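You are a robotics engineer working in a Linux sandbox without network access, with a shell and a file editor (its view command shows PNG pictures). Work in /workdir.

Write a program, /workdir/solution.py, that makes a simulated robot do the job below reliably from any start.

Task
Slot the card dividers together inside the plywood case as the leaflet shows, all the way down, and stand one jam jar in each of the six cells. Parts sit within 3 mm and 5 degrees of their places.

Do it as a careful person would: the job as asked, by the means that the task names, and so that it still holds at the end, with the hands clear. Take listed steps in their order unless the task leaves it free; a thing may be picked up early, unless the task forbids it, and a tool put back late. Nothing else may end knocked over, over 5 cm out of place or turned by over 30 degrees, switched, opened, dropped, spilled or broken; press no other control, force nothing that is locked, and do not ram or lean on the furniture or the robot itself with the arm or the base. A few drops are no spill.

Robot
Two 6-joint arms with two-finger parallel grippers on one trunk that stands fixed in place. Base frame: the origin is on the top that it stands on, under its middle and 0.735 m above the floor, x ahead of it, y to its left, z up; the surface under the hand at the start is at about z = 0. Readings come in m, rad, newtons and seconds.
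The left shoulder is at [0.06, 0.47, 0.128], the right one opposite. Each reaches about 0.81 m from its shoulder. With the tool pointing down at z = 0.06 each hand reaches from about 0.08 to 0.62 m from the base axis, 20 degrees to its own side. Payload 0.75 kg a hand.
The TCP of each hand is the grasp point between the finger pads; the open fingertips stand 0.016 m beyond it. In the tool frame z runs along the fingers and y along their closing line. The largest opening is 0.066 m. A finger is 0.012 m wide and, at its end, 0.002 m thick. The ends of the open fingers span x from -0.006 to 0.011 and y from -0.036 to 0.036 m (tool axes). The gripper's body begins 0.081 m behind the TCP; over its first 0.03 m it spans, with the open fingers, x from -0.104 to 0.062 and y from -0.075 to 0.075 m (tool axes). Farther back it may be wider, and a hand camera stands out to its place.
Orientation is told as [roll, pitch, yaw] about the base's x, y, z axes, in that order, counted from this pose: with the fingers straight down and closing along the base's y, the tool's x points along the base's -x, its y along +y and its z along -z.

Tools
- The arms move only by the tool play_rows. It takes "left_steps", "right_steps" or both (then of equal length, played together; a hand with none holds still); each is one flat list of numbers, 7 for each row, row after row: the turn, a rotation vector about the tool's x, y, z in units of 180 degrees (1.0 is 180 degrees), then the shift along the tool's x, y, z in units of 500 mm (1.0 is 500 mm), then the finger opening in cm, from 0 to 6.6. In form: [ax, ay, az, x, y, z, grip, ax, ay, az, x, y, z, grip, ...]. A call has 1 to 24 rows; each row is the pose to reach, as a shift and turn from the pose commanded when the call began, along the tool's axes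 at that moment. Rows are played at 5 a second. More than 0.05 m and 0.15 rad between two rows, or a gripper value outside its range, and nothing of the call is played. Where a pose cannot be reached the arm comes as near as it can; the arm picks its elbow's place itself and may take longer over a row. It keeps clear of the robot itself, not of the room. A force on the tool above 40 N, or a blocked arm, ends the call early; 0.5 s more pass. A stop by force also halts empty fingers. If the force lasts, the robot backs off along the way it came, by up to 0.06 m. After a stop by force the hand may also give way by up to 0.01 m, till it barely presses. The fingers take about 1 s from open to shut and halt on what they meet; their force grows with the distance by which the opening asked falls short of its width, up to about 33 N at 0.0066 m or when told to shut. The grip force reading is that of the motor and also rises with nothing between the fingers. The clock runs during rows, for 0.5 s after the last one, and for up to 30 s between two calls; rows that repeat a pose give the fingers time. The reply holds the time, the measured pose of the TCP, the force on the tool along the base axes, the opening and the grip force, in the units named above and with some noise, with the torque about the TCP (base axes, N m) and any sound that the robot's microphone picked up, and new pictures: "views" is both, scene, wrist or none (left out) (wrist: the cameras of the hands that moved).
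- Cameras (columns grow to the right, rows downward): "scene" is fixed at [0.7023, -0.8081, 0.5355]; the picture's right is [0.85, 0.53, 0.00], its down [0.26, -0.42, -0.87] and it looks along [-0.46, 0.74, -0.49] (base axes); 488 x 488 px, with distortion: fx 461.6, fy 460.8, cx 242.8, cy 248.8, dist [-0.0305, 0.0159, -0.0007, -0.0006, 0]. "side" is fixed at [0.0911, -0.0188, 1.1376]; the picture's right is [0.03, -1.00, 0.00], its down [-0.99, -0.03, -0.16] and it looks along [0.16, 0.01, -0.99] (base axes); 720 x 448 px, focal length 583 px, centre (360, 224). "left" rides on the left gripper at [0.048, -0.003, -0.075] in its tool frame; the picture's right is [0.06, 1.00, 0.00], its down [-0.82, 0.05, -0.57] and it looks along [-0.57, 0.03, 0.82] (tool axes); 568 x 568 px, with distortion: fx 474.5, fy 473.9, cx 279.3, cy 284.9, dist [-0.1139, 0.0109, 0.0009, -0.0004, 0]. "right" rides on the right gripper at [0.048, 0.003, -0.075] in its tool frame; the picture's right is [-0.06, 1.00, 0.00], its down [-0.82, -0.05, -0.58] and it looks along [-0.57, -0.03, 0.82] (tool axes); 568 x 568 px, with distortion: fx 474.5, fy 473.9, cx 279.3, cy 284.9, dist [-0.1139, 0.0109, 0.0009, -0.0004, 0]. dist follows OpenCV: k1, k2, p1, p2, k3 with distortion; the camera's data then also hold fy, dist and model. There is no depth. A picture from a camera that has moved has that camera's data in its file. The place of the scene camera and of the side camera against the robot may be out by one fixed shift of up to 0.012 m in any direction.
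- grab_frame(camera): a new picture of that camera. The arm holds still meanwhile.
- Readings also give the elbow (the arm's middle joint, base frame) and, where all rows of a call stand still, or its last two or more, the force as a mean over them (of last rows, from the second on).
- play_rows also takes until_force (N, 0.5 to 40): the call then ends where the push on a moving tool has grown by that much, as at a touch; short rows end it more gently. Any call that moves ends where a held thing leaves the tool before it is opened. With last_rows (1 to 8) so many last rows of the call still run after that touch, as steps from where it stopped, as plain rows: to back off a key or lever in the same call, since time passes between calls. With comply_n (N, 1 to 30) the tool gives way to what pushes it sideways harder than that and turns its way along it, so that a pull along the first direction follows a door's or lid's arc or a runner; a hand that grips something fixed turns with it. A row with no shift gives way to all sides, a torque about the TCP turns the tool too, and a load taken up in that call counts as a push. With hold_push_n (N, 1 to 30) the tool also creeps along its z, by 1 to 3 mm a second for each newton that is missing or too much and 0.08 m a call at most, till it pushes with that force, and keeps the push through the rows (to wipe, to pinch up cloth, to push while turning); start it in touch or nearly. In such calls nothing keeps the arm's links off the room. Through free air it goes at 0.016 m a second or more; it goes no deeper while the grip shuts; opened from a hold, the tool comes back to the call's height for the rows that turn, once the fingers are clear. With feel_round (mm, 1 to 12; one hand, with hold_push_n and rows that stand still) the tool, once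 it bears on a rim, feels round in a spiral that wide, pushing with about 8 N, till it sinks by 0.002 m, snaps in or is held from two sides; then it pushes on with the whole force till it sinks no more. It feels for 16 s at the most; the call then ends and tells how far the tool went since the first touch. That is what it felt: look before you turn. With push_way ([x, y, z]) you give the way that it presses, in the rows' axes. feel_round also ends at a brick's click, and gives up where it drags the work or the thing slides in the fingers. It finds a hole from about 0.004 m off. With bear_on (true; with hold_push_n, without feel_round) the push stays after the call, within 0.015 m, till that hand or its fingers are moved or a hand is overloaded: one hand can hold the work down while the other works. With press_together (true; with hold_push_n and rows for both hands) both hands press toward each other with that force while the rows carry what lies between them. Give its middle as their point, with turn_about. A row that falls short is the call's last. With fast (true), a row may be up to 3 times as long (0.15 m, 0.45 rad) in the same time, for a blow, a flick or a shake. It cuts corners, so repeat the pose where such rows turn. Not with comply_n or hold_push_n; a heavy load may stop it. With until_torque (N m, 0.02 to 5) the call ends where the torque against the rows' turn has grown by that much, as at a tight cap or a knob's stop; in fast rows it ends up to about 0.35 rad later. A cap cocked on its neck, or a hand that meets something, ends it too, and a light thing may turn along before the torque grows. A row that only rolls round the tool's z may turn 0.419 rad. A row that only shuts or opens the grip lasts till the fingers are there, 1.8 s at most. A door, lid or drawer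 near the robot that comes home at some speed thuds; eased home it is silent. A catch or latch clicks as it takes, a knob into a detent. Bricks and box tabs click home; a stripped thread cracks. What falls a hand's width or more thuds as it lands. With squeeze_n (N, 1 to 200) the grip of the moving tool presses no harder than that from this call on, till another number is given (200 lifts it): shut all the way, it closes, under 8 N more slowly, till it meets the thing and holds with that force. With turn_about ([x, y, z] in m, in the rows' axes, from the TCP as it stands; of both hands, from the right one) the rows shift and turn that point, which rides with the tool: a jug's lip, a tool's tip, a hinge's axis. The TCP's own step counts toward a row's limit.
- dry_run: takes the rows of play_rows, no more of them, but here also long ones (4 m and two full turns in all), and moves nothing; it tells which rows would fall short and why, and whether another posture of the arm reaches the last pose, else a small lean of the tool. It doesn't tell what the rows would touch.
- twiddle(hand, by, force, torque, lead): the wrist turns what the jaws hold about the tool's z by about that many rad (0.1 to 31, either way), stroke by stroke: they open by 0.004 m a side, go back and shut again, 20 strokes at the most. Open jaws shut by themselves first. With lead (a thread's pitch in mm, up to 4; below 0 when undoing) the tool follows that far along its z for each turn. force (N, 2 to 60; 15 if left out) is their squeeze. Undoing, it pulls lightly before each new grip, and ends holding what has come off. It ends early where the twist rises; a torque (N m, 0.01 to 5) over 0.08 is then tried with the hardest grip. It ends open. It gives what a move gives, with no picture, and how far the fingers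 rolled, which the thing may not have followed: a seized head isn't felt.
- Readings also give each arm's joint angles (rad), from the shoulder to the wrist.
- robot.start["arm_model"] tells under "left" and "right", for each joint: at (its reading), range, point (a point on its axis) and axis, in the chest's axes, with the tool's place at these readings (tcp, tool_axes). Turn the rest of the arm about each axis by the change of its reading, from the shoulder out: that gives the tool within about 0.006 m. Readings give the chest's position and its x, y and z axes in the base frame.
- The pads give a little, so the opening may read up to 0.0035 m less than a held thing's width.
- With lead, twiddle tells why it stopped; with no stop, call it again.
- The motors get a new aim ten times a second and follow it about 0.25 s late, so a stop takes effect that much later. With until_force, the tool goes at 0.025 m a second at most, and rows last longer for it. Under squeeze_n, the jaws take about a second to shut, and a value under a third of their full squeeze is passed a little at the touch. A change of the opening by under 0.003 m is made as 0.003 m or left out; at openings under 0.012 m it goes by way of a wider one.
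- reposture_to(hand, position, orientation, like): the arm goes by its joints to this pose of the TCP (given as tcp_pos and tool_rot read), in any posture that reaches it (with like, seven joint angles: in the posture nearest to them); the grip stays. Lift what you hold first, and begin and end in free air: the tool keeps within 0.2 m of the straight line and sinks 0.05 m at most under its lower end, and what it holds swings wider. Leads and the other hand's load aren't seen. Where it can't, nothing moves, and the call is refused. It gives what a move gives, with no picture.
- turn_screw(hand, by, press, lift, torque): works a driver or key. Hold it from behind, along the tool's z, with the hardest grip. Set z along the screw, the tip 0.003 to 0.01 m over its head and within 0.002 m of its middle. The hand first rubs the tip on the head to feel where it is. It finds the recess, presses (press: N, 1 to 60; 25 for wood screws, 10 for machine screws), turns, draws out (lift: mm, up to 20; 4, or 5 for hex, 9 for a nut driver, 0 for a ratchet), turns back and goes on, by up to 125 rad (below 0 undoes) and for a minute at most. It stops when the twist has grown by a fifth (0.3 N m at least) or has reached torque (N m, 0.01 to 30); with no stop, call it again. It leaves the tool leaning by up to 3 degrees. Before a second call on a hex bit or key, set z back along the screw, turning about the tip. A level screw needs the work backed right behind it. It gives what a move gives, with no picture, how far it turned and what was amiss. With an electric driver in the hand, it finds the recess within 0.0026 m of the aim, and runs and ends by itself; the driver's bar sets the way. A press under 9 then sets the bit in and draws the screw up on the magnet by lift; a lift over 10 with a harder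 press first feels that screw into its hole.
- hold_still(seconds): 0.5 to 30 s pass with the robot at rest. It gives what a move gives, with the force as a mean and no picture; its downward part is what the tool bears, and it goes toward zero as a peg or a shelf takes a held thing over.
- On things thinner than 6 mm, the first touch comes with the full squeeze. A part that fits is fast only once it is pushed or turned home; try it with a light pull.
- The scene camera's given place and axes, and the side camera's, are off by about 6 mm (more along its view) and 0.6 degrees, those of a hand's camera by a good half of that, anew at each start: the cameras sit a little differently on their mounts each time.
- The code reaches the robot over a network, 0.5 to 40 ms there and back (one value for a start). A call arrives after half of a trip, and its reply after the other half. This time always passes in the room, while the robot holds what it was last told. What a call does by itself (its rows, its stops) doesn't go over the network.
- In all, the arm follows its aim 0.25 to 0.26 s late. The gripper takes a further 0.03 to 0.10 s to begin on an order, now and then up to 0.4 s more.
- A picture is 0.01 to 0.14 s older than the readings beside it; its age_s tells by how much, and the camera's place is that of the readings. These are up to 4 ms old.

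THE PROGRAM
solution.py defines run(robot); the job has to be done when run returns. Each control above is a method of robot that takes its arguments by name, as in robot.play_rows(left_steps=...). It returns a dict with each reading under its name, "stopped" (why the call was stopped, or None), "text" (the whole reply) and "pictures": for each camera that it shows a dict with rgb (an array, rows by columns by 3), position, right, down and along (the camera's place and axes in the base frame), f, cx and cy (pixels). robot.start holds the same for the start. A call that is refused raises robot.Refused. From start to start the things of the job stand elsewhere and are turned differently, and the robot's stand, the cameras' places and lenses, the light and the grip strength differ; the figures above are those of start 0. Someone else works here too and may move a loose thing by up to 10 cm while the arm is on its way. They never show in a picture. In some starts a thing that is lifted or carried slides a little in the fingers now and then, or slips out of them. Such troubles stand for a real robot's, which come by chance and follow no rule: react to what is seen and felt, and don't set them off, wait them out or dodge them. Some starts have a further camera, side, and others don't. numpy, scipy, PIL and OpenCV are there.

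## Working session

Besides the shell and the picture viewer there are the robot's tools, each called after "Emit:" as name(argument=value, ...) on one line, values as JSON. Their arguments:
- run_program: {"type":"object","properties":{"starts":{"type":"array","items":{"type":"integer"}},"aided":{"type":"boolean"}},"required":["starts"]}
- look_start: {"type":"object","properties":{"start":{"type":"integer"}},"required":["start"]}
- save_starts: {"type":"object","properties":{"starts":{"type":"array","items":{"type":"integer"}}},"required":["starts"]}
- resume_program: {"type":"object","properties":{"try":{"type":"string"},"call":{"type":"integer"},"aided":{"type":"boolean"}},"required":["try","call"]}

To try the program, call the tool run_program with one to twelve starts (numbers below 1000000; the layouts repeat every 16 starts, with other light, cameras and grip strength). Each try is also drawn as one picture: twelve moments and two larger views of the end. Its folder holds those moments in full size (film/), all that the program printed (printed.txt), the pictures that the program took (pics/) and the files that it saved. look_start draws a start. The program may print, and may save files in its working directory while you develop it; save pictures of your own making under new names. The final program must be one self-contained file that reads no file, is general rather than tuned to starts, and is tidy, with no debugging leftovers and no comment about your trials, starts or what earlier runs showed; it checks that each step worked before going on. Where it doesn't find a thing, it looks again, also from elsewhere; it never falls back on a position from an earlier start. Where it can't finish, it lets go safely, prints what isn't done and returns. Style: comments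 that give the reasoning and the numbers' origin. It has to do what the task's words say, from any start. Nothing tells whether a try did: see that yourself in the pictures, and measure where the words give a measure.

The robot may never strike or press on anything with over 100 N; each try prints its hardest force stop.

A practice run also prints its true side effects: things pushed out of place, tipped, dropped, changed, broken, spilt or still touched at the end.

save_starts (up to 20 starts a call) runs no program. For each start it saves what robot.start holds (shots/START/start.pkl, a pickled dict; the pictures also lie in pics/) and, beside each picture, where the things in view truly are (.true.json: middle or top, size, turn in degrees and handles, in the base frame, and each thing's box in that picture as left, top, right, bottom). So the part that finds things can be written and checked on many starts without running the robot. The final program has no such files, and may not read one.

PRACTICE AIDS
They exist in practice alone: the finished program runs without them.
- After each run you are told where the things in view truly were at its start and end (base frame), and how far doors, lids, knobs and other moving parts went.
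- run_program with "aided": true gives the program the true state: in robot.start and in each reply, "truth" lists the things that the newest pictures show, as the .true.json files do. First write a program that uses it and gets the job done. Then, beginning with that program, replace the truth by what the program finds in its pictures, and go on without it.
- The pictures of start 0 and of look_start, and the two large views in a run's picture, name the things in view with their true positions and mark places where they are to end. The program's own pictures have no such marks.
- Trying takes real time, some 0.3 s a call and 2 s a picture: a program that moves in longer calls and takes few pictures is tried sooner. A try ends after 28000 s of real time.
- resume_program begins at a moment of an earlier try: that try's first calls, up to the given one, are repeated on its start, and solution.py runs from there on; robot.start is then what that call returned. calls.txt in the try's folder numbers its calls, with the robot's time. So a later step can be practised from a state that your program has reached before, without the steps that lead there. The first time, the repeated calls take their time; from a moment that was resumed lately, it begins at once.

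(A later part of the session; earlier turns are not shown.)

Emit:
run_program(starts=[110,111,112,113,114,115,116,117,118,119,120,121])

```text
start 110: the program ran to its end; ended at 1649 s after 1036 calls; force stops 0; side effects: none; picture: runs/018_start110/film.png
truly, at the start (base frame, m): plywood jar case middle [0.338, -0.033, 0.05], turned -97.0 degrees; long divider middle [0.317, 0.227, 0.041], turned 10.0 degrees; long divider middle [0.323, 0.191, 0.041], turned 10.0 degrees; long divider middle [0.329, 0.156, 0.041], turned 10.0 degrees; cross divider middle [0.351, 0.412, 0.041], turned -39.0 degrees; cross divider middle [0.328, 0.384, 0.041], turned -39.0 degrees; cross divider middle [0.305, 0.356, 0.041], turned -39.0 degrees; cross divider middle [0.283, 0.329, 0.041], turned -39.0 degrees; plum jam jar middle [0.168, -0.104, 0.044], turned -92.0 degrees; plum jam jar middle [0.148, -0.196, 0.044], turned 97.0 degrees; plum jam jar middle [0.472, -0.365, 0.044], turned -153.0 degrees; plum jam jar middle [0.418, -0.272, 0.044], turned 9.0 degrees; plum jam jar middle [0.256, -0.265, 0.044], turned -128.0 degrees; plum jam jar middle [0.271, -0.382, 0.044], turned -121.0 degrees; narrow divider stand middle [0.323, 0.191, 0.012], turned -80.0 degrees; wide divider stand middle [0.317, 0.37, 0.012], turned -129.0 degrees
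truly, at the end (base frame, m): plywood jar case middle [0.338, -0.033, 0.05], turned -97.0 degrees; long divider middle [0.338, -0.033, 0.042], turned -97.0 degrees; long divider middle [0.4, -0.041, 0.042], turned -97.0 degrees; long divider middle [0.277, -0.027, 0.042], turned -97.0 degrees; cross divider middle [0.35, 0.059, 0.042], turned -7.0 degrees; cross divider middle [0.328, -0.126, 0.042], turned 173.0 degrees; cross divider middle [0.342, -0.003, 0.042], turned -7.0 degrees; cross divider middle [0.335, -0.065, 0.042], turned -6.0 degrees; plum jam jar middle [0.376, 0.024, 0.053], turned -66.0 degrees; plum jam jar middle [0.369, -0.037, 0.053], turned 80.0 degrees; plum jam jar middle [0.299, -0.092, 0.053], turned -116.0 degrees; plum jam jar middle [0.316, 0.032, 0.053], turned 21.0 degrees; plum jam jar middle [0.363, -0.099, 0.053], turned -125.0 degrees; plum jam jar middle [0.308, -0.031, 0.053], turned -98.0 degrees; wide divider stand middle [0.317, 0.37, 0.012], turned -129.0 degrees; narrow divider stand middle [0.322, 0.193, 0.012], turned -80.0 degrees
Trying again: the right arm stopped: stopped in row 9 (right hand): the held thing left the tool; the commanded pose is now the measured one.
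All dividers and jars were seen in their places.

start 111: the program ran to its end; ended at 1873 s after 1173 calls; force stops 0; side effects: none; picture: runs/018_start111/film.png
truly, at the start (base frame, m): plywood jar case middle [0.428, -0.073, 0.05], turned 92.0 degrees; long divider middle [0.394, 0.209, 0.041], turned -29.0 degrees; long divider middle [0.377, 0.178, 0.041], turned -29.0 degrees; long divider middle [0.359, 0.146, 0.041], turned -29.0 degrees; cross divider middle [0.312, 0.426, 0.041], turned -1.0 degrees; cross divider middle [0.312, 0.39, 0.041], turned -1.0 degrees; cross divider middle [0.311, 0.354, 0.041], turned -1.0 degrees; cross divider middle [0.311, 0.318, 0.041], turned -1.0 degrees; plum jam jar middle [0.42, -0.406, 0.044], turned 135.0 degrees; plum jam jar middle [0.204, -0.016, 0.044], turned 142.0 degrees; plum jam jar middle [0.263, -0.1, 0.044], turned 13.0 degrees; plum jam jar middle [0.481, -0.307, 0.044], turned 139.0 degrees; plum jam jar middle [0.266, -0.251, 0.044], turned -37.0 degrees; plum jam jar middle [0.176, -0.215, 0.044], turned -22.0 degrees; narrow divider stand middle [0.377, 0.178, 0.012], turned -119.0 degrees; wide divider stand middle [0.311, 0.372, 0.012], turned -91.0 degrees
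truly, at the end (base frame, m): plywood jar case middle [0.428, -0.073, 0.05], turned 92.0 degrees; long divider middle [0.428, -0.074, 0.042], turned -88.0 degrees; long divider middle [0.366, -0.076, 0.042], turned -88.0 degrees; long divider middle [0.49, -0.071, 0.042], turned 92.0 degrees; cross divider middle [0.423, 0.02, 0.042], turned 2.0 degrees; cross divider middle [0.431, -0.166, 0.042], turned 2.0 degrees; cross divider middle [0.426, -0.042, 0.042], turned 2.0 degrees; cross divider middle [0.429, -0.104, 0.042], turned 3.0 degrees; plum jam jar middle [0.456, -0.009, 0.053], turned 178.0 degrees; plum jam jar middle [0.462, -0.134, 0.053], turned 114.0 degrees; plum jam jar middle [0.458, -0.071, 0.053], turned -6.0 degrees; plum jam jar middle [0.394, -0.013, 0.053], turned -179.0 degrees; plum jam jar middle [0.397, -0.074, 0.053], turned -35.0 degrees; plum jam jar middle [0.4, -0.136, 0.053], turned -50.0 degrees; wide divider stand middle [0.311, 0.372, 0.012], turned -91.0 degrees; narrow divider stand middle [0.377, 0.179, 0.012], turned -120.0 degrees
All dividers and jars were seen in their places.

start 112: the program ran to its end; ended at 1676 s after 1057 calls; force stops 0; side effects: none; picture: runs/018_start112/film.png
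truly, at the start (base frame, m): plywood jar case middle [0.387, -0.048, 0.05], turned -105.0 degrees; long divider middle [0.235, 0.231, 0.041], turned -2.0 degrees; long divider middle [0.233, 0.195, 0.041], turned -2.0 degrees; long divider middle [0.232, 0.159, 0.041], turned -2.0 degrees; cross divider middle [0.265, 0.425, 0.041], turned -3.0 degrees; cross divider middle [0.263, 0.389, 0.041], turned -3.0 degrees; cross divider middle [0.261, 0.353, 0.041], turned -3.0 degrees; cross divider middle [0.26, 0.317, 0.041], turned -3.0 degrees; plum jam jar middle [0.097, -0.261, 0.044], turned 48.0 degrees; plum jam jar middle [0.222, -0.291, 0.044], turned -157.0 degrees; plum jam jar middle [0.178, -0.004, 0.044], turned 110.0 degrees; plum jam jar middle [0.353, -0.319, 0.044], turned -42.0 degrees; plum jam jar middle [0.546, -0.278, 0.044], turned 41.0 degrees; plum jam jar middle [0.432, -0.455, 0.044], turned 107.0 degrees; narrow divider stand middle [0.233, 0.195, 0.012], turned -92.0 degrees; leaflet middle [0.636, 0.061, 0.133], turned -89.0 degrees
truly, at the end (base frame, m): plywood jar case middle [0.387, -0.048, 0.05], turned -105.0 degrees; long divider middle [0.387, -0.049, 0.042], turned -105.0 degrees; long divider middle [0.327, -0.033, 0.042], turned -105.0 degrees; long divider middle [0.448, -0.064, 0.042], turned 75.0 degrees; cross divider middle [0.38, -0.078, 0.042], turned 165.0 degrees; cross divider middle [0.396, -0.018, 0.042], turned -15.0 degrees; cross divider middle [0.411, 0.042, 0.042], turned -14.0 degrees; cross divider middle [0.364, -0.139, 0.042], turned 165.0 degrees; plum jam jar middle [0.374, 0.02, 0.053], turned 3.0 degrees; plum jam jar middle [0.401, -0.118, 0.053], turned -162.0 degrees; plum jam jar middle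 [0.432, 0.004, 0.053], turned 136.0 degrees; plum jam jar middle [0.341, -0.101, 0.053], turned -37.0 degrees; plum jam jar middle [0.418, -0.056, 0.053], turned 66.0 degrees; plum jam jar middle [0.357, -0.04, 0.053], turned 142.0 degrees; wide divider stand middle [0.262, 0.371, 0.012], turned -93.0 degrees; narrow divider stand middle [0.233, 0.195, 0.012], turned -92.0 degrees
All dividers and jars were seen in their places.

start 113: the program ran to its end; ended at 1728 s after 1101 calls; force stops 0; side effects: none; picture: runs/018_start113/film.png
truly, at the start (base frame, m): plywood jar case middle [0.383, -0.005, 0.05], turned -4.0 degrees; long divider middle [0.391, 0.212, 0.041], turned -3.0 degrees; long divider middle [0.389, 0.176, 0.041], turned -3.0 degrees; long divider middle [0.387, 0.14, 0.041], turned -3.0 degrees; cross divider middle [0.38, 0.405, 0.041], turned 2.0 degrees; cross divider middle [0.382, 0.369, 0.041], turned 2.0 degrees; cross divider middle [0.383, 0.333, 0.041], turned 2.0 degrees; cross divider middle [0.384, 0.297, 0.041], turned 2.0 degrees; plum jam jar middle [0.191, 0.009, 0.044], turned 128.0 degrees; plum jam jar middle [0.262, -0.266, 0.044], turned 32.0 degrees; plum jam jar middle [0.322, -0.463, 0.044], turned -147.0 degrees; plum jam jar middle [0.224, -0.406, 0.044], turned 86.0 degrees; plum jam jar middle [0.263, -0.161, 0.044], turned 32.0 degrees; plum jam jar middle [0.41, -0.225, 0.044], turned -159.0 degrees; narrow divider stand middle [0.389, 0.176, 0.012], turned -93.0 degrees; wide divider stand middle [0.382, 0.351, 0.012], turned -88.0 degrees
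truly, at the end (base frame, m): plywood jar case middle [0.383, -0.005, 0.05], turned -4.0 degrees; long divider middle [0.383, -0.005, 0.042], turned -4.0 degrees; long divider middle [0.387, 0.057, 0.042], turned -4.0 degrees; long divider middle [0.379, -0.067, 0.042], turned 176.0 degrees; cross divider middle [0.352, -0.003, 0.042], turned -94.0 degrees; cross divider middle [0.414, -0.008, 0.042], turned -94.0 degrees; cross divider middle [0.29, 0.002, 0.042], turned -94.0 degrees; cross divider middle [0.475, -0.012, 0.042], turned 86.0 degrees; plum jam jar middle [0.447, 0.02, 0.053], turned 157.0 degrees; plum jam jar middle [0.32, -0.031, 0.053], turned 24.0 degrees; plum jam jar middle [0.385, 0.027, 0.053], turned -105.0 degrees; plum jam jar middle [0.381, -0.036, 0.053], turned 111.0 degrees; plum jam jar middle [0.442, -0.041, 0.053], turned 19.0 degrees; plum jam jar middle [0.322, 0.029, 0.053], turned -139.0 degrees; wide divider stand middle [0.382, 0.352, 0.012], turned -88.0 degrees; narrow divider stand middle [0.389, 0.178, 0.012], turned -93.0 degrees
All dividers and jars were seen in their places.

start 114: the program ran to its end; ended at 1761 s after 1112 calls; force stops 0; side effects: none; picture: runs/018_start114/film.png
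truly, at the start (base frame, m): plywood jar case middle [0.372, -0.056, 0.05], turned -169.0 degrees; long divider middle [0.273, 0.199, 0.041], turned -1.0 degrees; long divider middle [0.273, 0.163, 0.041], turned -1.0 degrees; long divider middle [0.272, 0.127, 0.041], turned -1.0 degrees; cross divider middle [0.385, 0.432, 0.041], turned -38.0 degrees; cross divider middle [0.363, 0.403, 0.041], turned -38.0 degrees; cross divider middle [0.341, 0.375, 0.041], turned -38.0 degrees; cross divider middle [0.319, 0.347, 0.041], turned -38.0 degrees; plum jam jar middle [0.251, -0.406, 0.044], turned 80.0 degrees; plum jam jar middle [0.171, -0.05, 0.044], turned 152.0 degrees; plum jam jar middle [0.288, -0.281, 0.044], turned 38.0 degrees; plum jam jar middle [0.437, -0.245, 0.044], turned -4.0 degrees; plum jam jar middle [0.057, -0.115, 0.044], turned -103.0 degrees; plum jam jar middle [0.394, -0.388, 0.044], turned -30.0 degrees; narrow divider stand middle [0.273, 0.163, 0.012], turned -91.0 degrees; wide divider stand middle [0.352, 0.389, 0.012], turned -128.0 degrees
truly, at the end (base frame, m): plywood jar case middle [0.372, -0.056, 0.05], turned -169.0 degrees; long divider middle [0.361, 0.005, 0.042], turned 11.0 degrees; long divider middle [0.384, -0.117, 0.042], turned 11.0 degrees; long divider middle [0.372, -0.056, 0.042], turned 11.0 degrees; cross divider middle [0.464, -0.039, 0.042], turned -79.0 degrees; cross divider middle [0.281, -0.074, 0.042], turned -79.0 degrees; cross divider middle [0.403, -0.051, 0.042], turned -79.0 degrees; cross divider middle [0.341, -0.062, 0.042], turned -79.0 degrees; plum jam jar middle [0.438, -0.076, 0.053], turned 106.0 degrees; plum jam jar middle [0.306, -0.038, 0.053], turned 123.0 degrees; plum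 jam jar middle [0.428, -0.013, 0.053], turned 49.0 degrees; plum jam jar middle [0.367, -0.025, 0.053], turned 39.0 degrees; plum jam jar middle [0.318, -0.097, 0.053], turned -127.0 degrees; plum jam jar middle [0.377, -0.088, 0.053], turned 11.0 degrees; wide divider stand middle [0.352, 0.389, 0.012], turned -128.0 degrees; narrow divider stand middle [0.273, 0.163, 0.012], turned -91.0 degrees
All dividers and jars were seen in their places.

start 115: the program ran to its end; ended at 1556 s after 1012 calls; force stops 0; side effects: none; picture: runs/018_start115/film.png
truly, at the start (base frame, m): plywood jar case middle [0.232, 0.098, 0.05], turned 12.0 degrees; long divider middle [0.299, 0.347, 0.041], turned -27.0 degrees; long divider middle [0.283, 0.315, 0.041], turned -27.0 degrees; long divider middle [0.267, 0.283, 0.041], turned -27.0 degrees; cross divider middle [0.306, 0.586, 0.041], turned 5.0 degrees; cross divider middle [0.309, 0.551, 0.041], turned 5.0 degrees; cross divider middle [0.312, 0.515, 0.041], turned 5.0 degrees; cross divider middle [0.315, 0.479, 0.041], turned 5.0 degrees; plum jam jar middle [0.167, -0.09, 0.044], turned -28.0 degrees; plum jam jar middle [0.105, -0.234, 0.044], turned -156.0 degrees; plum jam jar middle [0.37, -0.329, 0.044], turned 176.0 degrees; plum jam jar middle [0.284, -0.193, 0.044], turned 158.0 degrees; plum jam jar middle [0.429, 0.142, 0.044], turned -103.0 degrees; plum jam jar middle [0.356, -0.086, 0.044], turned -129.0 degrees; narrow divider stand middle [0.283, 0.315, 0.012], turned -117.0 degrees; wide divider stand middle [0.311, 0.533, 0.012], turned -85.0 degrees
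truly, at the end (base frame, m): plywood jar case middle [0.232, 0.097, 0.05], turned 12.0 degrees; long divider middle [0.233, 0.098, 0.042], turned 12.0 degrees; long divider middle [0.246, 0.037, 0.042], turned 12.0 degrees; long divider middle [0.22, 0.158, 0.042], turned 12.0 degrees; cross divider middle [0.323, 0.117, 0.042], turned -78.0 degrees; cross divider middle [0.141, 0.078, 0.042], turned -78.0 degrees; cross divider middle [0.264, 0.104, 0.042], turned -78.0 degrees; cross divider middle [0.202, 0.091, 0.042], turned -78.0 degrees; plum jam jar middle [0.226, 0.128, 0.053], turned 14.0 degrees; plum jam jar middle [0.166, 0.115, 0.053], turned -173.0 degrees; plum jam jar middle [0.177, 0.053, 0.053], turned -143.0 degrees; plum jam jar middle [0.301, 0.082, 0.053], turned 170.0 degrees; plum jam jar middle [0.286, 0.142, 0.053], turned -121.0 degrees; plum jam jar middle [0.239, 0.069, 0.053], turned -107.0 degrees; wide divider stand middle [0.31, 0.533, 0.012], turned -85.0 degrees; narrow divider stand middle [0.283, 0.314, 0.012], turned -117.0 degrees
All dividers and jars were seen in their places.

start 116: the program ran to its end; ended at 1698 s after 1030 calls; force stops 0; side effects: none; picture: runs/018_start116/film.png
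truly, at the start (base frame, m): plywood jar case middle [0.312, -0.07, 0.05], turned -94.0 degrees; long divider middle [0.297, 0.177, 0.041], turned -7.0 degrees; long divider middle [0.292, 0.141, 0.041], turned -7.0 degrees; long divider middle [0.287, 0.105, 0.041], turned -7.0 degrees; cross divider middle [0.171, 0.361, 0.041], turned 20.0 degrees; cross divider middle [0.183, 0.327, 0.041], turned 20.0 degrees; cross divider middle [0.195, 0.293, 0.041], turned 20.0 degrees; cross divider middle [0.207, 0.259, 0.041], turned 20.0 degrees; plum jam jar middle [0.097, -0.204, 0.044], turned 67.0 degrees; plum jam jar middle [0.353, -0.46, 0.044], turned -129.0 degrees; plum jam jar middle [0.389, -0.26, 0.044], turned -178.0 degrees; plum jam jar middle [0.438, -0.346, 0.044], turned 43.0 degrees; plum jam jar middle [0.227, -0.364, 0.044], turned -47.0 degrees; plum jam jar middle [0.003, -0.177, 0.044], turned 39.0 degrees; wide divider stand middle [0.189, 0.31, 0.012], turned -70.0 degrees; leaflet middle [0.618, -0.13, 0.133], turned -89.0 degrees
truly, at the end (base frame, m): plywood jar case middle [0.312, -0.07, 0.05], turned -94.0 degrees; long divider middle [0.312, -0.069, 0.042], turned -94.0 degrees; long divider middle [0.374, -0.073, 0.042], turned -94.0 degrees; long divider middle [0.25, -0.065, 0.042], turned -94.0 degrees; cross divider middle [0.314, -0.038, 0.042], turned 176.0 degrees; cross divider middle [0.318, 0.024, 0.042], turned -4.0 degrees; cross divider middle [0.306, -0.162, 0.042], turned 176.0 degrees; cross divider middle [0.31, -0.1, 0.042], turned 176.0 degrees; plum jam jar middle [0.282, -0.067, 0.053], turned 33.0 degrees; plum jam jar middle [0.343, -0.071, 0.053], turned -72.0 degrees; plum jam jar middle [0.276,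 -0.13, 0.053], turned -171.0 degrees; plum jam jar middle [0.284, -0.004, 0.053], turned 69.0 degrees; plum jam jar middle [0.339, -0.134, 0.053], turned -30.0 degrees; plum jam jar middle [0.346, -0.009, 0.053], turned -4.0 degrees; wide divider stand middle [0.189, 0.31, 0.012], turned -70.0 degrees; narrow divider stand middle [0.292, 0.141, 0.012], turned -97.0 degrees
All dividers and jars were seen in their places.

start 117: the program ran to its end; ended at 1639 s after 1036 calls; force stops 0; side effects: none; picture: runs/018_start117/film.png
truly, at the start (base frame, m): plywood jar case middle [0.385, -0.016, 0.05], turned 176.0 degrees; long divider middle [0.424, 0.235, 0.041], turned -3.0 degrees; long divider middle [0.422, 0.2, 0.041], turned -3.0 degrees; long divider middle [0.42, 0.164, 0.041], turned -3.0 degrees; cross divider middle [0.46, 0.414, 0.041], turned 1.0 degrees; cross divider middle [0.461, 0.378, 0.041], turned 1.0 degrees; cross divider middle [0.462, 0.342, 0.041], turned 1.0 degrees; cross divider middle [0.462, 0.306, 0.041], turned 1.0 degrees; plum jam jar middle [0.2, -0.078, 0.044], turned -13.0 degrees; plum jam jar middle [0.353, -0.355, 0.044], turned -12.0 degrees; plum jam jar middle [0.086, -0.16, 0.044], turned 156.0 degrees; plum jam jar middle [0.476, -0.187, 0.044], turned -52.0 degrees; plum jam jar middle [0.523, -0.291, 0.044], turned -170.0 degrees; plum jam jar middle [0.406, -0.448, 0.044], turned -106.0 degrees; narrow divider stand middle [0.422, 0.2, 0.012], turned -93.0 degrees; wide divider stand middle [0.461, 0.36, 0.012], turned -89.0 degrees
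truly, at the end (base frame, m): plywood jar case middle [0.385, -0.016, 0.05], turned 176.0 degrees; long divider middle [0.385, -0.016, 0.042], turned -4.0 degrees; long divider middle [0.389, 0.046, 0.042], turned -4.0 degrees; long divider middle [0.381, -0.078, 0.042], turned 176.0 degrees; cross divider middle [0.416, -0.018, 0.042], turned -94.0 degrees; cross divider middle [0.354, -0.014, 0.042], turned -94.0 degrees; cross divider middle [0.292, -0.01, 0.042], turned -94.0 degrees; cross divider middle [0.477, -0.022, 0.042], turned 86.0 degrees; plum jam jar middle [0.449, 0.011, 0.053], turned 12.0 degrees; plum jam jar middle [0.444, -0.05, 0.053], turned 13.0 degrees; plum jam jar middle [0.321, -0.043, 0.053], turned 102.0 degrees; plum jam jar middle [0.383, -0.046, 0.053], turned -36.0 degrees; plum jam jar middle [0.387, 0.016, 0.053], turned -134.0 degrees; plum jam jar middle [0.326, 0.02, 0.053], turned -60.0 degrees; wide divider stand middle [0.461, 0.361, 0.012], turned -89.0 degrees; narrow divider stand middle [0.422, 0.201, 0.012], turned -93.0 degrees
All dividers and jars were seen in their places.

start 118: the program ran to its end; ended at 1584 s after 1040 calls; force stops 0; side effects: none; picture: runs/018_start118/film.png
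truly, at the start (base frame, m): plywood jar case middle [0.308, 0.028, 0.05], turned -85.0 degrees; long divider middle [0.312, 0.274, 0.041], turned -2.0 degrees; long divider middle [0.311, 0.238, 0.041], turned -2.0 degrees; long divider middle [0.31, 0.202, 0.041], turned -2.0 degrees; cross divider middle [0.315, 0.466, 0.041], turned 30.0 degrees; cross divider middle [0.333, 0.435, 0.041], turned 30.0 degrees; cross divider middle [0.35, 0.404, 0.041], turned 30.0 degrees; cross divider middle [0.368, 0.373, 0.041], turned 30.0 degrees; plum jam jar middle [0.15, -0.173, 0.044], turned 138.0 degrees; plum jam jar middle [0.49, -0.375, 0.044], turned -73.0 degrees; plum jam jar middle [0.146, -0.075, 0.044], turned -98.0 degrees; plum jam jar middle [0.25, -0.204, 0.044], turned 122.0 degrees; plum jam jar middle [0.545, -0.201, 0.044], turned 35.0 degrees; plum jam jar middle [0.379, -0.162, 0.044], turned -93.0 degrees; narrow divider stand middle [0.311, 0.238, 0.012], turned -92.0 degrees; leaflet middle [0.608, 0.098, 0.133], turned -78.0 degrees
truly, at the end (base frame, m): plywood jar case middle [0.307, 0.028, 0.05], turned -85.0 degrees; long divider middle [0.307, 0.027, 0.042], turned -85.0 degrees; long divider middle [0.369, 0.032, 0.042], turned -85.0 degrees; long divider middle [0.245, 0.023, 0.042], turned -85.0 degrees; cross divider middle [0.31, -0.004, 0.042], turned 5.0 degrees; cross divider middle [0.305, 0.058, 0.042], turned 5.0 degrees; cross divider middle [0.299, 0.12, 0.042], turned 4.0 degrees; cross divider middle [0.315, -0.066, 0.042], turned 4.0 degrees; plum jam jar middle [0.283, -0.037, 0.053], turned 112.0 degrees; plum jam jar middle [0.338, 0.029, 0.053], turned -18.0 degrees; plum jam jar middle [0.332, 0.092, 0.053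], turned -74.0 degrees; plum jam jar middle [0.344, -0.032, 0.053], turned 113.0 degrees; plum jam jar middle [0.272, 0.087, 0.053], turned 62.0 degrees; plum jam jar middle [0.276, 0.026, 0.053], turned -78.0 degrees; wide divider stand middle [0.341, 0.42, 0.012], turned -60.0 degrees; narrow divider stand middle [0.311, 0.238, 0.012], turned -92.0 degrees
Trying again: the cross divider has moved in the fingers.
Trying again: the jar wasn't seen where it had been.
All dividers and jars were seen in their places.

start 119: the program ran to its end; ended at 1592 s after 1016 calls; force stops 0; side effects: none; picture: runs/018_start119/film.png
truly, at the start (base frame, m): plywood jar case middle [0.327, 0.109, 0.05], turned -95.0 degrees; long divider middle [0.292, 0.371, 0.041], turned 11.0 degrees; long divider middle [0.299, 0.336, 0.041], turned 11.0 degrees; long divider middle [0.306, 0.3, 0.041], turned 11.0 degrees; cross divider middle [0.338, 0.561, 0.041], turned 28.0 degrees; cross divider middle [0.355, 0.529, 0.041], turned 28.0 degrees; cross divider middle [0.372, 0.497, 0.041], turned 28.0 degrees; cross divider middle [0.389, 0.466, 0.041], turned 28.0 degrees; plum jam jar middle [0.04, 0.097, 0.044], turned -55.0 degrees; plum jam jar middle [0.082, -0.226, 0.044], turned 44.0 degrees; plum jam jar middle [0.257, -0.08, 0.044], turned -43.0 degrees; plum jam jar middle [0.353, -0.102, 0.044], turned 78.0 degrees; plum jam jar middle [0.316, -0.218, 0.044], turned -32.0 degrees; plum jam jar middle [0.314, -0.327, 0.044], turned 154.0 degrees; narrow divider stand middle [0.299, 0.336, 0.012], turned -79.0 degrees; leaflet middle [0.565, 0.013, 0.133], turned -88.0 degrees
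truly, at the end (base frame, m): plywood jar case middle [0.327, 0.109, 0.05], turned -95.0 degrees; long divider middle [0.327, 0.109, 0.042], turned -95.0 degrees; long divider middle [0.389, 0.104, 0.042], turned -95.0 degrees; long divider middle [0.264, 0.115, 0.042], turned -95.0 degrees; cross divider middle [0.324, 0.079, 0.042], turned -5.0 degrees; cross divider middle [0.329, 0.14, 0.042], turned -5.0 degrees; cross divider middle [0.319, 0.016, 0.042], turned -5.0 degrees; cross divider middle [0.335, 0.202, 0.042], turned -5.0 degrees; plum jam jar middle [0.363, 0.169, 0.053], turned -120.0 degrees; plum jam jar middle [0.29, 0.05, 0.053], turned 9.0 degrees; plum jam jar middle [0.301, 0.174, 0.053], turned -29.0 degrees; plum jam jar middle [0.356, 0.107, 0.053], turned 73.0 degrees; plum jam jar middle [0.353, 0.047, 0.053], turned -11.0 degrees; plum jam jar middle [0.297, 0.113, 0.053], turned 0.0 degrees; wide divider stand middle [0.363, 0.514, 0.012], turned -62.0 degrees; narrow divider stand middle [0.299, 0.336, 0.012], turned -79.0 degrees
All dividers and jars were seen in their places.

start 120: the program ran to its end; ended at 1836 s after 1183 calls; force stops 0; side effects: none; picture: runs/018_start120/film.png
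truly, at the start (base frame, m): plywood jar case middle [0.285, 0.114, 0.05], turned 169.0 degrees; long divider middle [0.266, 0.368, 0.041], turned -5.0 degrees; long divider middle [0.263, 0.333, 0.041], turned -5.0 degrees; long divider middle [0.26, 0.297, 0.041], turned -5.0 degrees; cross divider middle [0.386, 0.554, 0.041], turned -11.0 degrees; cross divider middle [0.379, 0.519, 0.041], turned -11.0 degrees; cross divider middle [0.372, 0.483, 0.041], turned -11.0 degrees; cross divider middle [0.366, 0.448, 0.041], turned -11.0 degrees; plum jam jar middle [0.329, -0.059, 0.044], turned -75.0 degrees; plum jam jar middle [0.395, -0.29, 0.044], turned -94.0 degrees; plum jam jar middle [0.145, -0.191, 0.044], turned -87.0 degrees; plum jam jar middle [0.431, -0.058, 0.044], turned 144.0 degrees; plum jam jar middle [0.156, -0.113, 0.044], turned 95.0 degrees; plum jam jar middle [0.264, -0.159, 0.044], turned -143.0 degrees; narrow divider stand middle [0.263, 0.333, 0.012], turned -95.0 degrees; wide divider stand middle [0.376, 0.501, 0.012], turned -101.0 degrees
truly, at the end (base frame, m): plywood jar case middle [0.285, 0.114, 0.05], turned 169.0 degrees; long divider middle [0.284, 0.114, 0.042], turned -11.0 degrees; long divider middle [0.295, 0.174, 0.042], turned -11.0 degrees; long divider middle [0.272, 0.053, 0.042], turned -11.0 degrees; cross divider middle [0.192, 0.131, 0.042], turned -101.0 degrees; cross divider middle [0.375, 0.096, 0.042], turned -101.0 degrees; cross divider middle [0.253, 0.12, 0.042], turned -101.0 degrees; cross divider middle [0.314, 0.108, 0.042], turned -101.0 degrees; plum jam jar middle [0.288, 0.144, 0.053], turned -67.0 degrees; plum jam jar middle [0.278, 0.084, 0.053], turned -76.0 degrees; plum jam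 jar middle [0.216, 0.095, 0.053], turned -92.0 degrees; plum jam jar middle [0.34, 0.073, 0.053], turned 154.0 degrees; plum jam jar middle [0.352, 0.131, 0.053], turned 125.0 degrees; plum jam jar middle [0.228, 0.156, 0.053], turned -75.0 degrees; wide divider stand middle [0.376, 0.501, 0.012], turned -101.0 degrees; narrow divider stand middle [0.263, 0.333, 0.012], turned -95.0 degrees
Trying again: the cross divider has moved in the fingers.
Trying again: the jar wasn't seen where it had been.
All dividers and jars were seen in their places.

start 121: the program ran to its end; ended at 1825 s after 1149 calls; force stops 0; side effects: none; picture: runs/018_start121/film.png
truly, at the start (base frame, m): plywood jar case middle [0.258, -0.036, 0.05], turned 10.0 degrees; long divider middle [0.319, 0.222, 0.041], turned -26.0 degrees; long divider middle [0.304, 0.19, 0.041], turned -26.0 degrees; long divider middle [0.288, 0.157, 0.041], turned -26.0 degrees; cross divider middle [0.374, 0.44, 0.041], turned 24.0 degrees; cross divider middle [0.388, 0.407, 0.041], turned 24.0 degrees; cross divider middle [0.402, 0.374, 0.041], turned 24.0 degrees; cross divider middle [0.417, 0.341, 0.041], turned 24.0 degrees; plum jam jar middle [0.251, -0.221, 0.044], turned -71.0 degrees; plum jam jar middle [0.428, -0.41, 0.044], turned 80.0 degrees; plum jam jar middle [0.367, -0.268, 0.044], turned 27.0 degrees; plum jam jar middle [0.177, -0.339, 0.044], turned -152.0 degrees; plum jam jar middle [0.472, -0.08, 0.044], turned 177.0 degrees; plum jam jar middle [0.316, -0.374, 0.044], turned 134.0 degrees; narrow divider stand middle [0.304, 0.19, 0.012], turned -116.0 degrees; wide divider stand middle [0.395, 0.391, 0.012], turned -66.0 degrees
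truly, at the end (base frame, m): plywood jar case middle [0.258, -0.036, 0.05], turned 10.0 degrees; long divider middle [0.258, -0.036, 0.042], turned 10.0 degrees; long divider middle [0.247, 0.025, 0.042], turned 10.0 degrees; long divider middle [0.269, -0.097, 0.042], turned -170.0 degrees; cross divider middle [0.228, -0.042, 0.042], turned -80.0 degrees; cross divider middle [0.289, -0.031, 0.042], turned -80.0 degrees; cross divider middle [0.167, -0.053, 0.042], turned -80.0 degrees; cross divider middle [0.35, -0.02, 0.042], turned -80.0 degrees; plum jam jar middle [0.326, -0.054, 0.053], turned -60.0 degrees; plum jam jar middle [0.253, -0.006, 0.053], turned 122.0 degrees; plum jam jar middle [0.265, -0.067, 0.053], turned 58.0 degrees; plum jam jar middle [0.192, -0.016, 0.053], turned -142.0 degrees; plum jam jar middle [0.204, -0.077, 0.053], turned 115.0 degrees; plum jam jar middle [0.314, 0.005, 0.053], turned 174.0 degrees; wide divider stand middle [0.395, 0.392, 0.012], turned -67.0 degrees; narrow divider stand middle [0.304, 0.19, 0.012], turned -116.0 degrees
All dividers and jars were seen in their places.
```

```bash
cd /workdir; python3 dev/score.py <<'EOF'
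110: b 338 -33 50 -97; l 338 -33 42 -97; l 400 -41 42 -97; l 277 -27 42 -97; c 350 59 42 -7; c 328 -126 42 173; c 342 -3 42 -7; c 335 -65 42 -6; j 376 24 53; j 369 -37 53; j 299 -92 53; j 316 32 53; j 363 -99 53; j 308 -31 53
111: b 428 -73 50 92; l 428 -74 42 -88; l 366 -76 42 -88; l 490 -71 42 92; c 423 20 42 2; c 431 -166 42 2; c 426 -42 42 2; c 429 -104 42 3; j 456 -9 53; j 462 -134 53; j 458 -71 53; j 394 -13 53; j 397 -74 53; j 400 -136 53
112: b 387 -48 50 -105; l 387 -49 42 -105; l 327 -33 42 -105; l 448 -64 42 75; c 380 -78 42 165; c 396 -18 42 -15; c 411 42 42 -14; c 364 -139 42 165; j 374 20 53; j 401 -118 53; j 432 4 53; j 341 -101 53; j 418 -56 53; j 357 -40 53
113: b 383 -5 50 -4; l 383 -5 42 -4; l 387 57 42 -4; l 379 -67 42 176; c 352 -3 42 -94; c 414 -8 42 -94; c 290 2 42 -94; c 475 -12 42 86; j 447 20 53; j 320 -31 53; j 385 27 53; j 381 -36 53; j 442 -41 53; j 322 29 53
114: b 372 -56 50 -169; l 361 5 42 11; l 384 -117 42 11; l 372 -56 42 11; c 464 -39 42 -79; c 281 -74 42 -79; c 403 -51 42 -79; c 341 -62 42 -79; j 438 -76 53; j 306 -38 53; j 428 -13 53; j 367 -25 53; j 318 -97 53; j 377 -88 53
115: b 232 97 50 12; l 233 98 42 12; l 246 37 42 12; l 220 158 42 12; c 323 117 42 -78; c 141 78 42 -78; c 264 104 42 -78; c 202 91 42 -78; j 226 128 53; j 166 115 53; j 177 53 53; j 301 82 53; j 286 142 53; j 239 69 53
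116: b 312 -70 50 -94; l 312 -69 42 -94; l 374 -73 42 -94; l 250 -65 42 -94; c 314 -38 42 176; c 318 24 42 -4; c 306 -162 42 176; c 310 -100 42 176; j 282 -67 53; j 343 -71 53; j 276 -130 53; j 284 -4 53; j 339 -134 53; j 346 -9 53
117: b 385 -16 50 176; l 385 -16 42 -4; l 389 46 42 -4; l 381 -78 42 176; c 416 -18 42 -94; c 354 -14 42 -94; c 292 -10 42 -94; c 477 -22 42 86; j 449 11 53; j 444 -50 53; j 321 -43 53; j 383 -46 53; j 387 16 53; j 326 20 53
118: b 307 28 50 -85; l 307 27 42 -85; l 369 32 42 -85; l 245 23 42 -85; c 310 -4 42 5; c 305 58 42 5; c 299 120 42 4; c 315 -66 42 4; j 283 -37 53; j 338 29 53; j 332 92 53; j 344 -32 53; j 272 87 53; j 276 26 53
119: b 327 109 50 -95; l 327 109 42 -95; l 389 104 42 -95; l 264 115 42 -95; c 324 79 42 -5; c 329 140 42 -5; c 319 16 42 -5; c 335 202 42 -5; j 363 169 53; j 290 50 53; j 301 174 53; j 356 107 53; j 353 47 53; j 297 113 53
120: b 285 114 50 169; l 284 114 42 -11; l 295 174 42 -11; l 272 53 42 -11; c 192 131 42 -101; c 375 96 42 -101; c 253 120 42 -101; c 314 108 42 -101; j 288 144 53; j 278 84 53; j 216 95 53; j 340 73 53; j 352 131 53; j 228 156 53
121: b 258 -36 50 10; l 258 -36 42 10; l 247 25 42 10; l 269 -97 42 -170; c 228 -42 42 -80; c 289 -31 42 -80; c 167 -53 42 -80; c 350 -20 42 -80; j 326 -54 53; j 253 -6 53; j 265 -67 53; j 192 -16 53; j 204 -77 53; j 314 5 53
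EOF
```

```text
110 dividers 7/7 seats worst 0.9 mm 0.8 deg; jars 6/6 cells: 0.7 0.2 1.5 1.1 1.2 1.3
111 dividers 7/7 seats worst 1.0 mm 0.7 deg; jars 6/6 cells: 1.0 0.8 1.1 0.6 0.5 0.8
112 dividers 7/7 seats worst 0.8 mm 0.7 deg; jars 6/6 cells: 1.0 2.0 1.1 0.9 0.6 0.6
113 dividers 7/7 seats worst 0.7 mm 0.2 deg; jars 6/6 cells: 1.3 1.3 1.2 0.3 0.7 1.9
114 dividers 7/7 seats worst 0.7 mm 0.2 deg; jars 6/6 cells: 1.3 0.8 1.3 1.0 1.6 1.7
115 dividers 7/7 seats worst 1.3 mm 0.1 deg; jars 6/6 cells: 0.3 0.8 1.7 2.5 1.4 1.9
116 dividers 7/7 seats worst 0.6 mm 0.2 deg; jars 6/6 cells: 1.0 0.5 1.2 1.9 0.7 1.2
117 dividers 7/7 seats worst 0.7 mm 0.2 deg; jars 6/6 cells: 0.2 1.3 0.2 0.9 1.1 1.3
118 dividers 7/7 seats worst 0.9 mm 0.8 deg; jars 6/6 cells: 1.6 1.1 0.8 0.9 1.1 1.1
119 dividers 7/7 seats worst 1.1 mm 0.1 deg; jars 6/6 cells: 0.7 0.6 0.5 1.7 2.4 1.6
120 dividers 7/7 seats worst 1.1 mm 0.1 deg; jars 6/6 cells: 2.0 0.8 1.4 1.6 1.8 1.2
121 dividers 7/7 seats worst 0.5 mm 0.2 deg; jars 6/6 cells: 2.2 0.4 1.4 0.7 1.5 0.4
```

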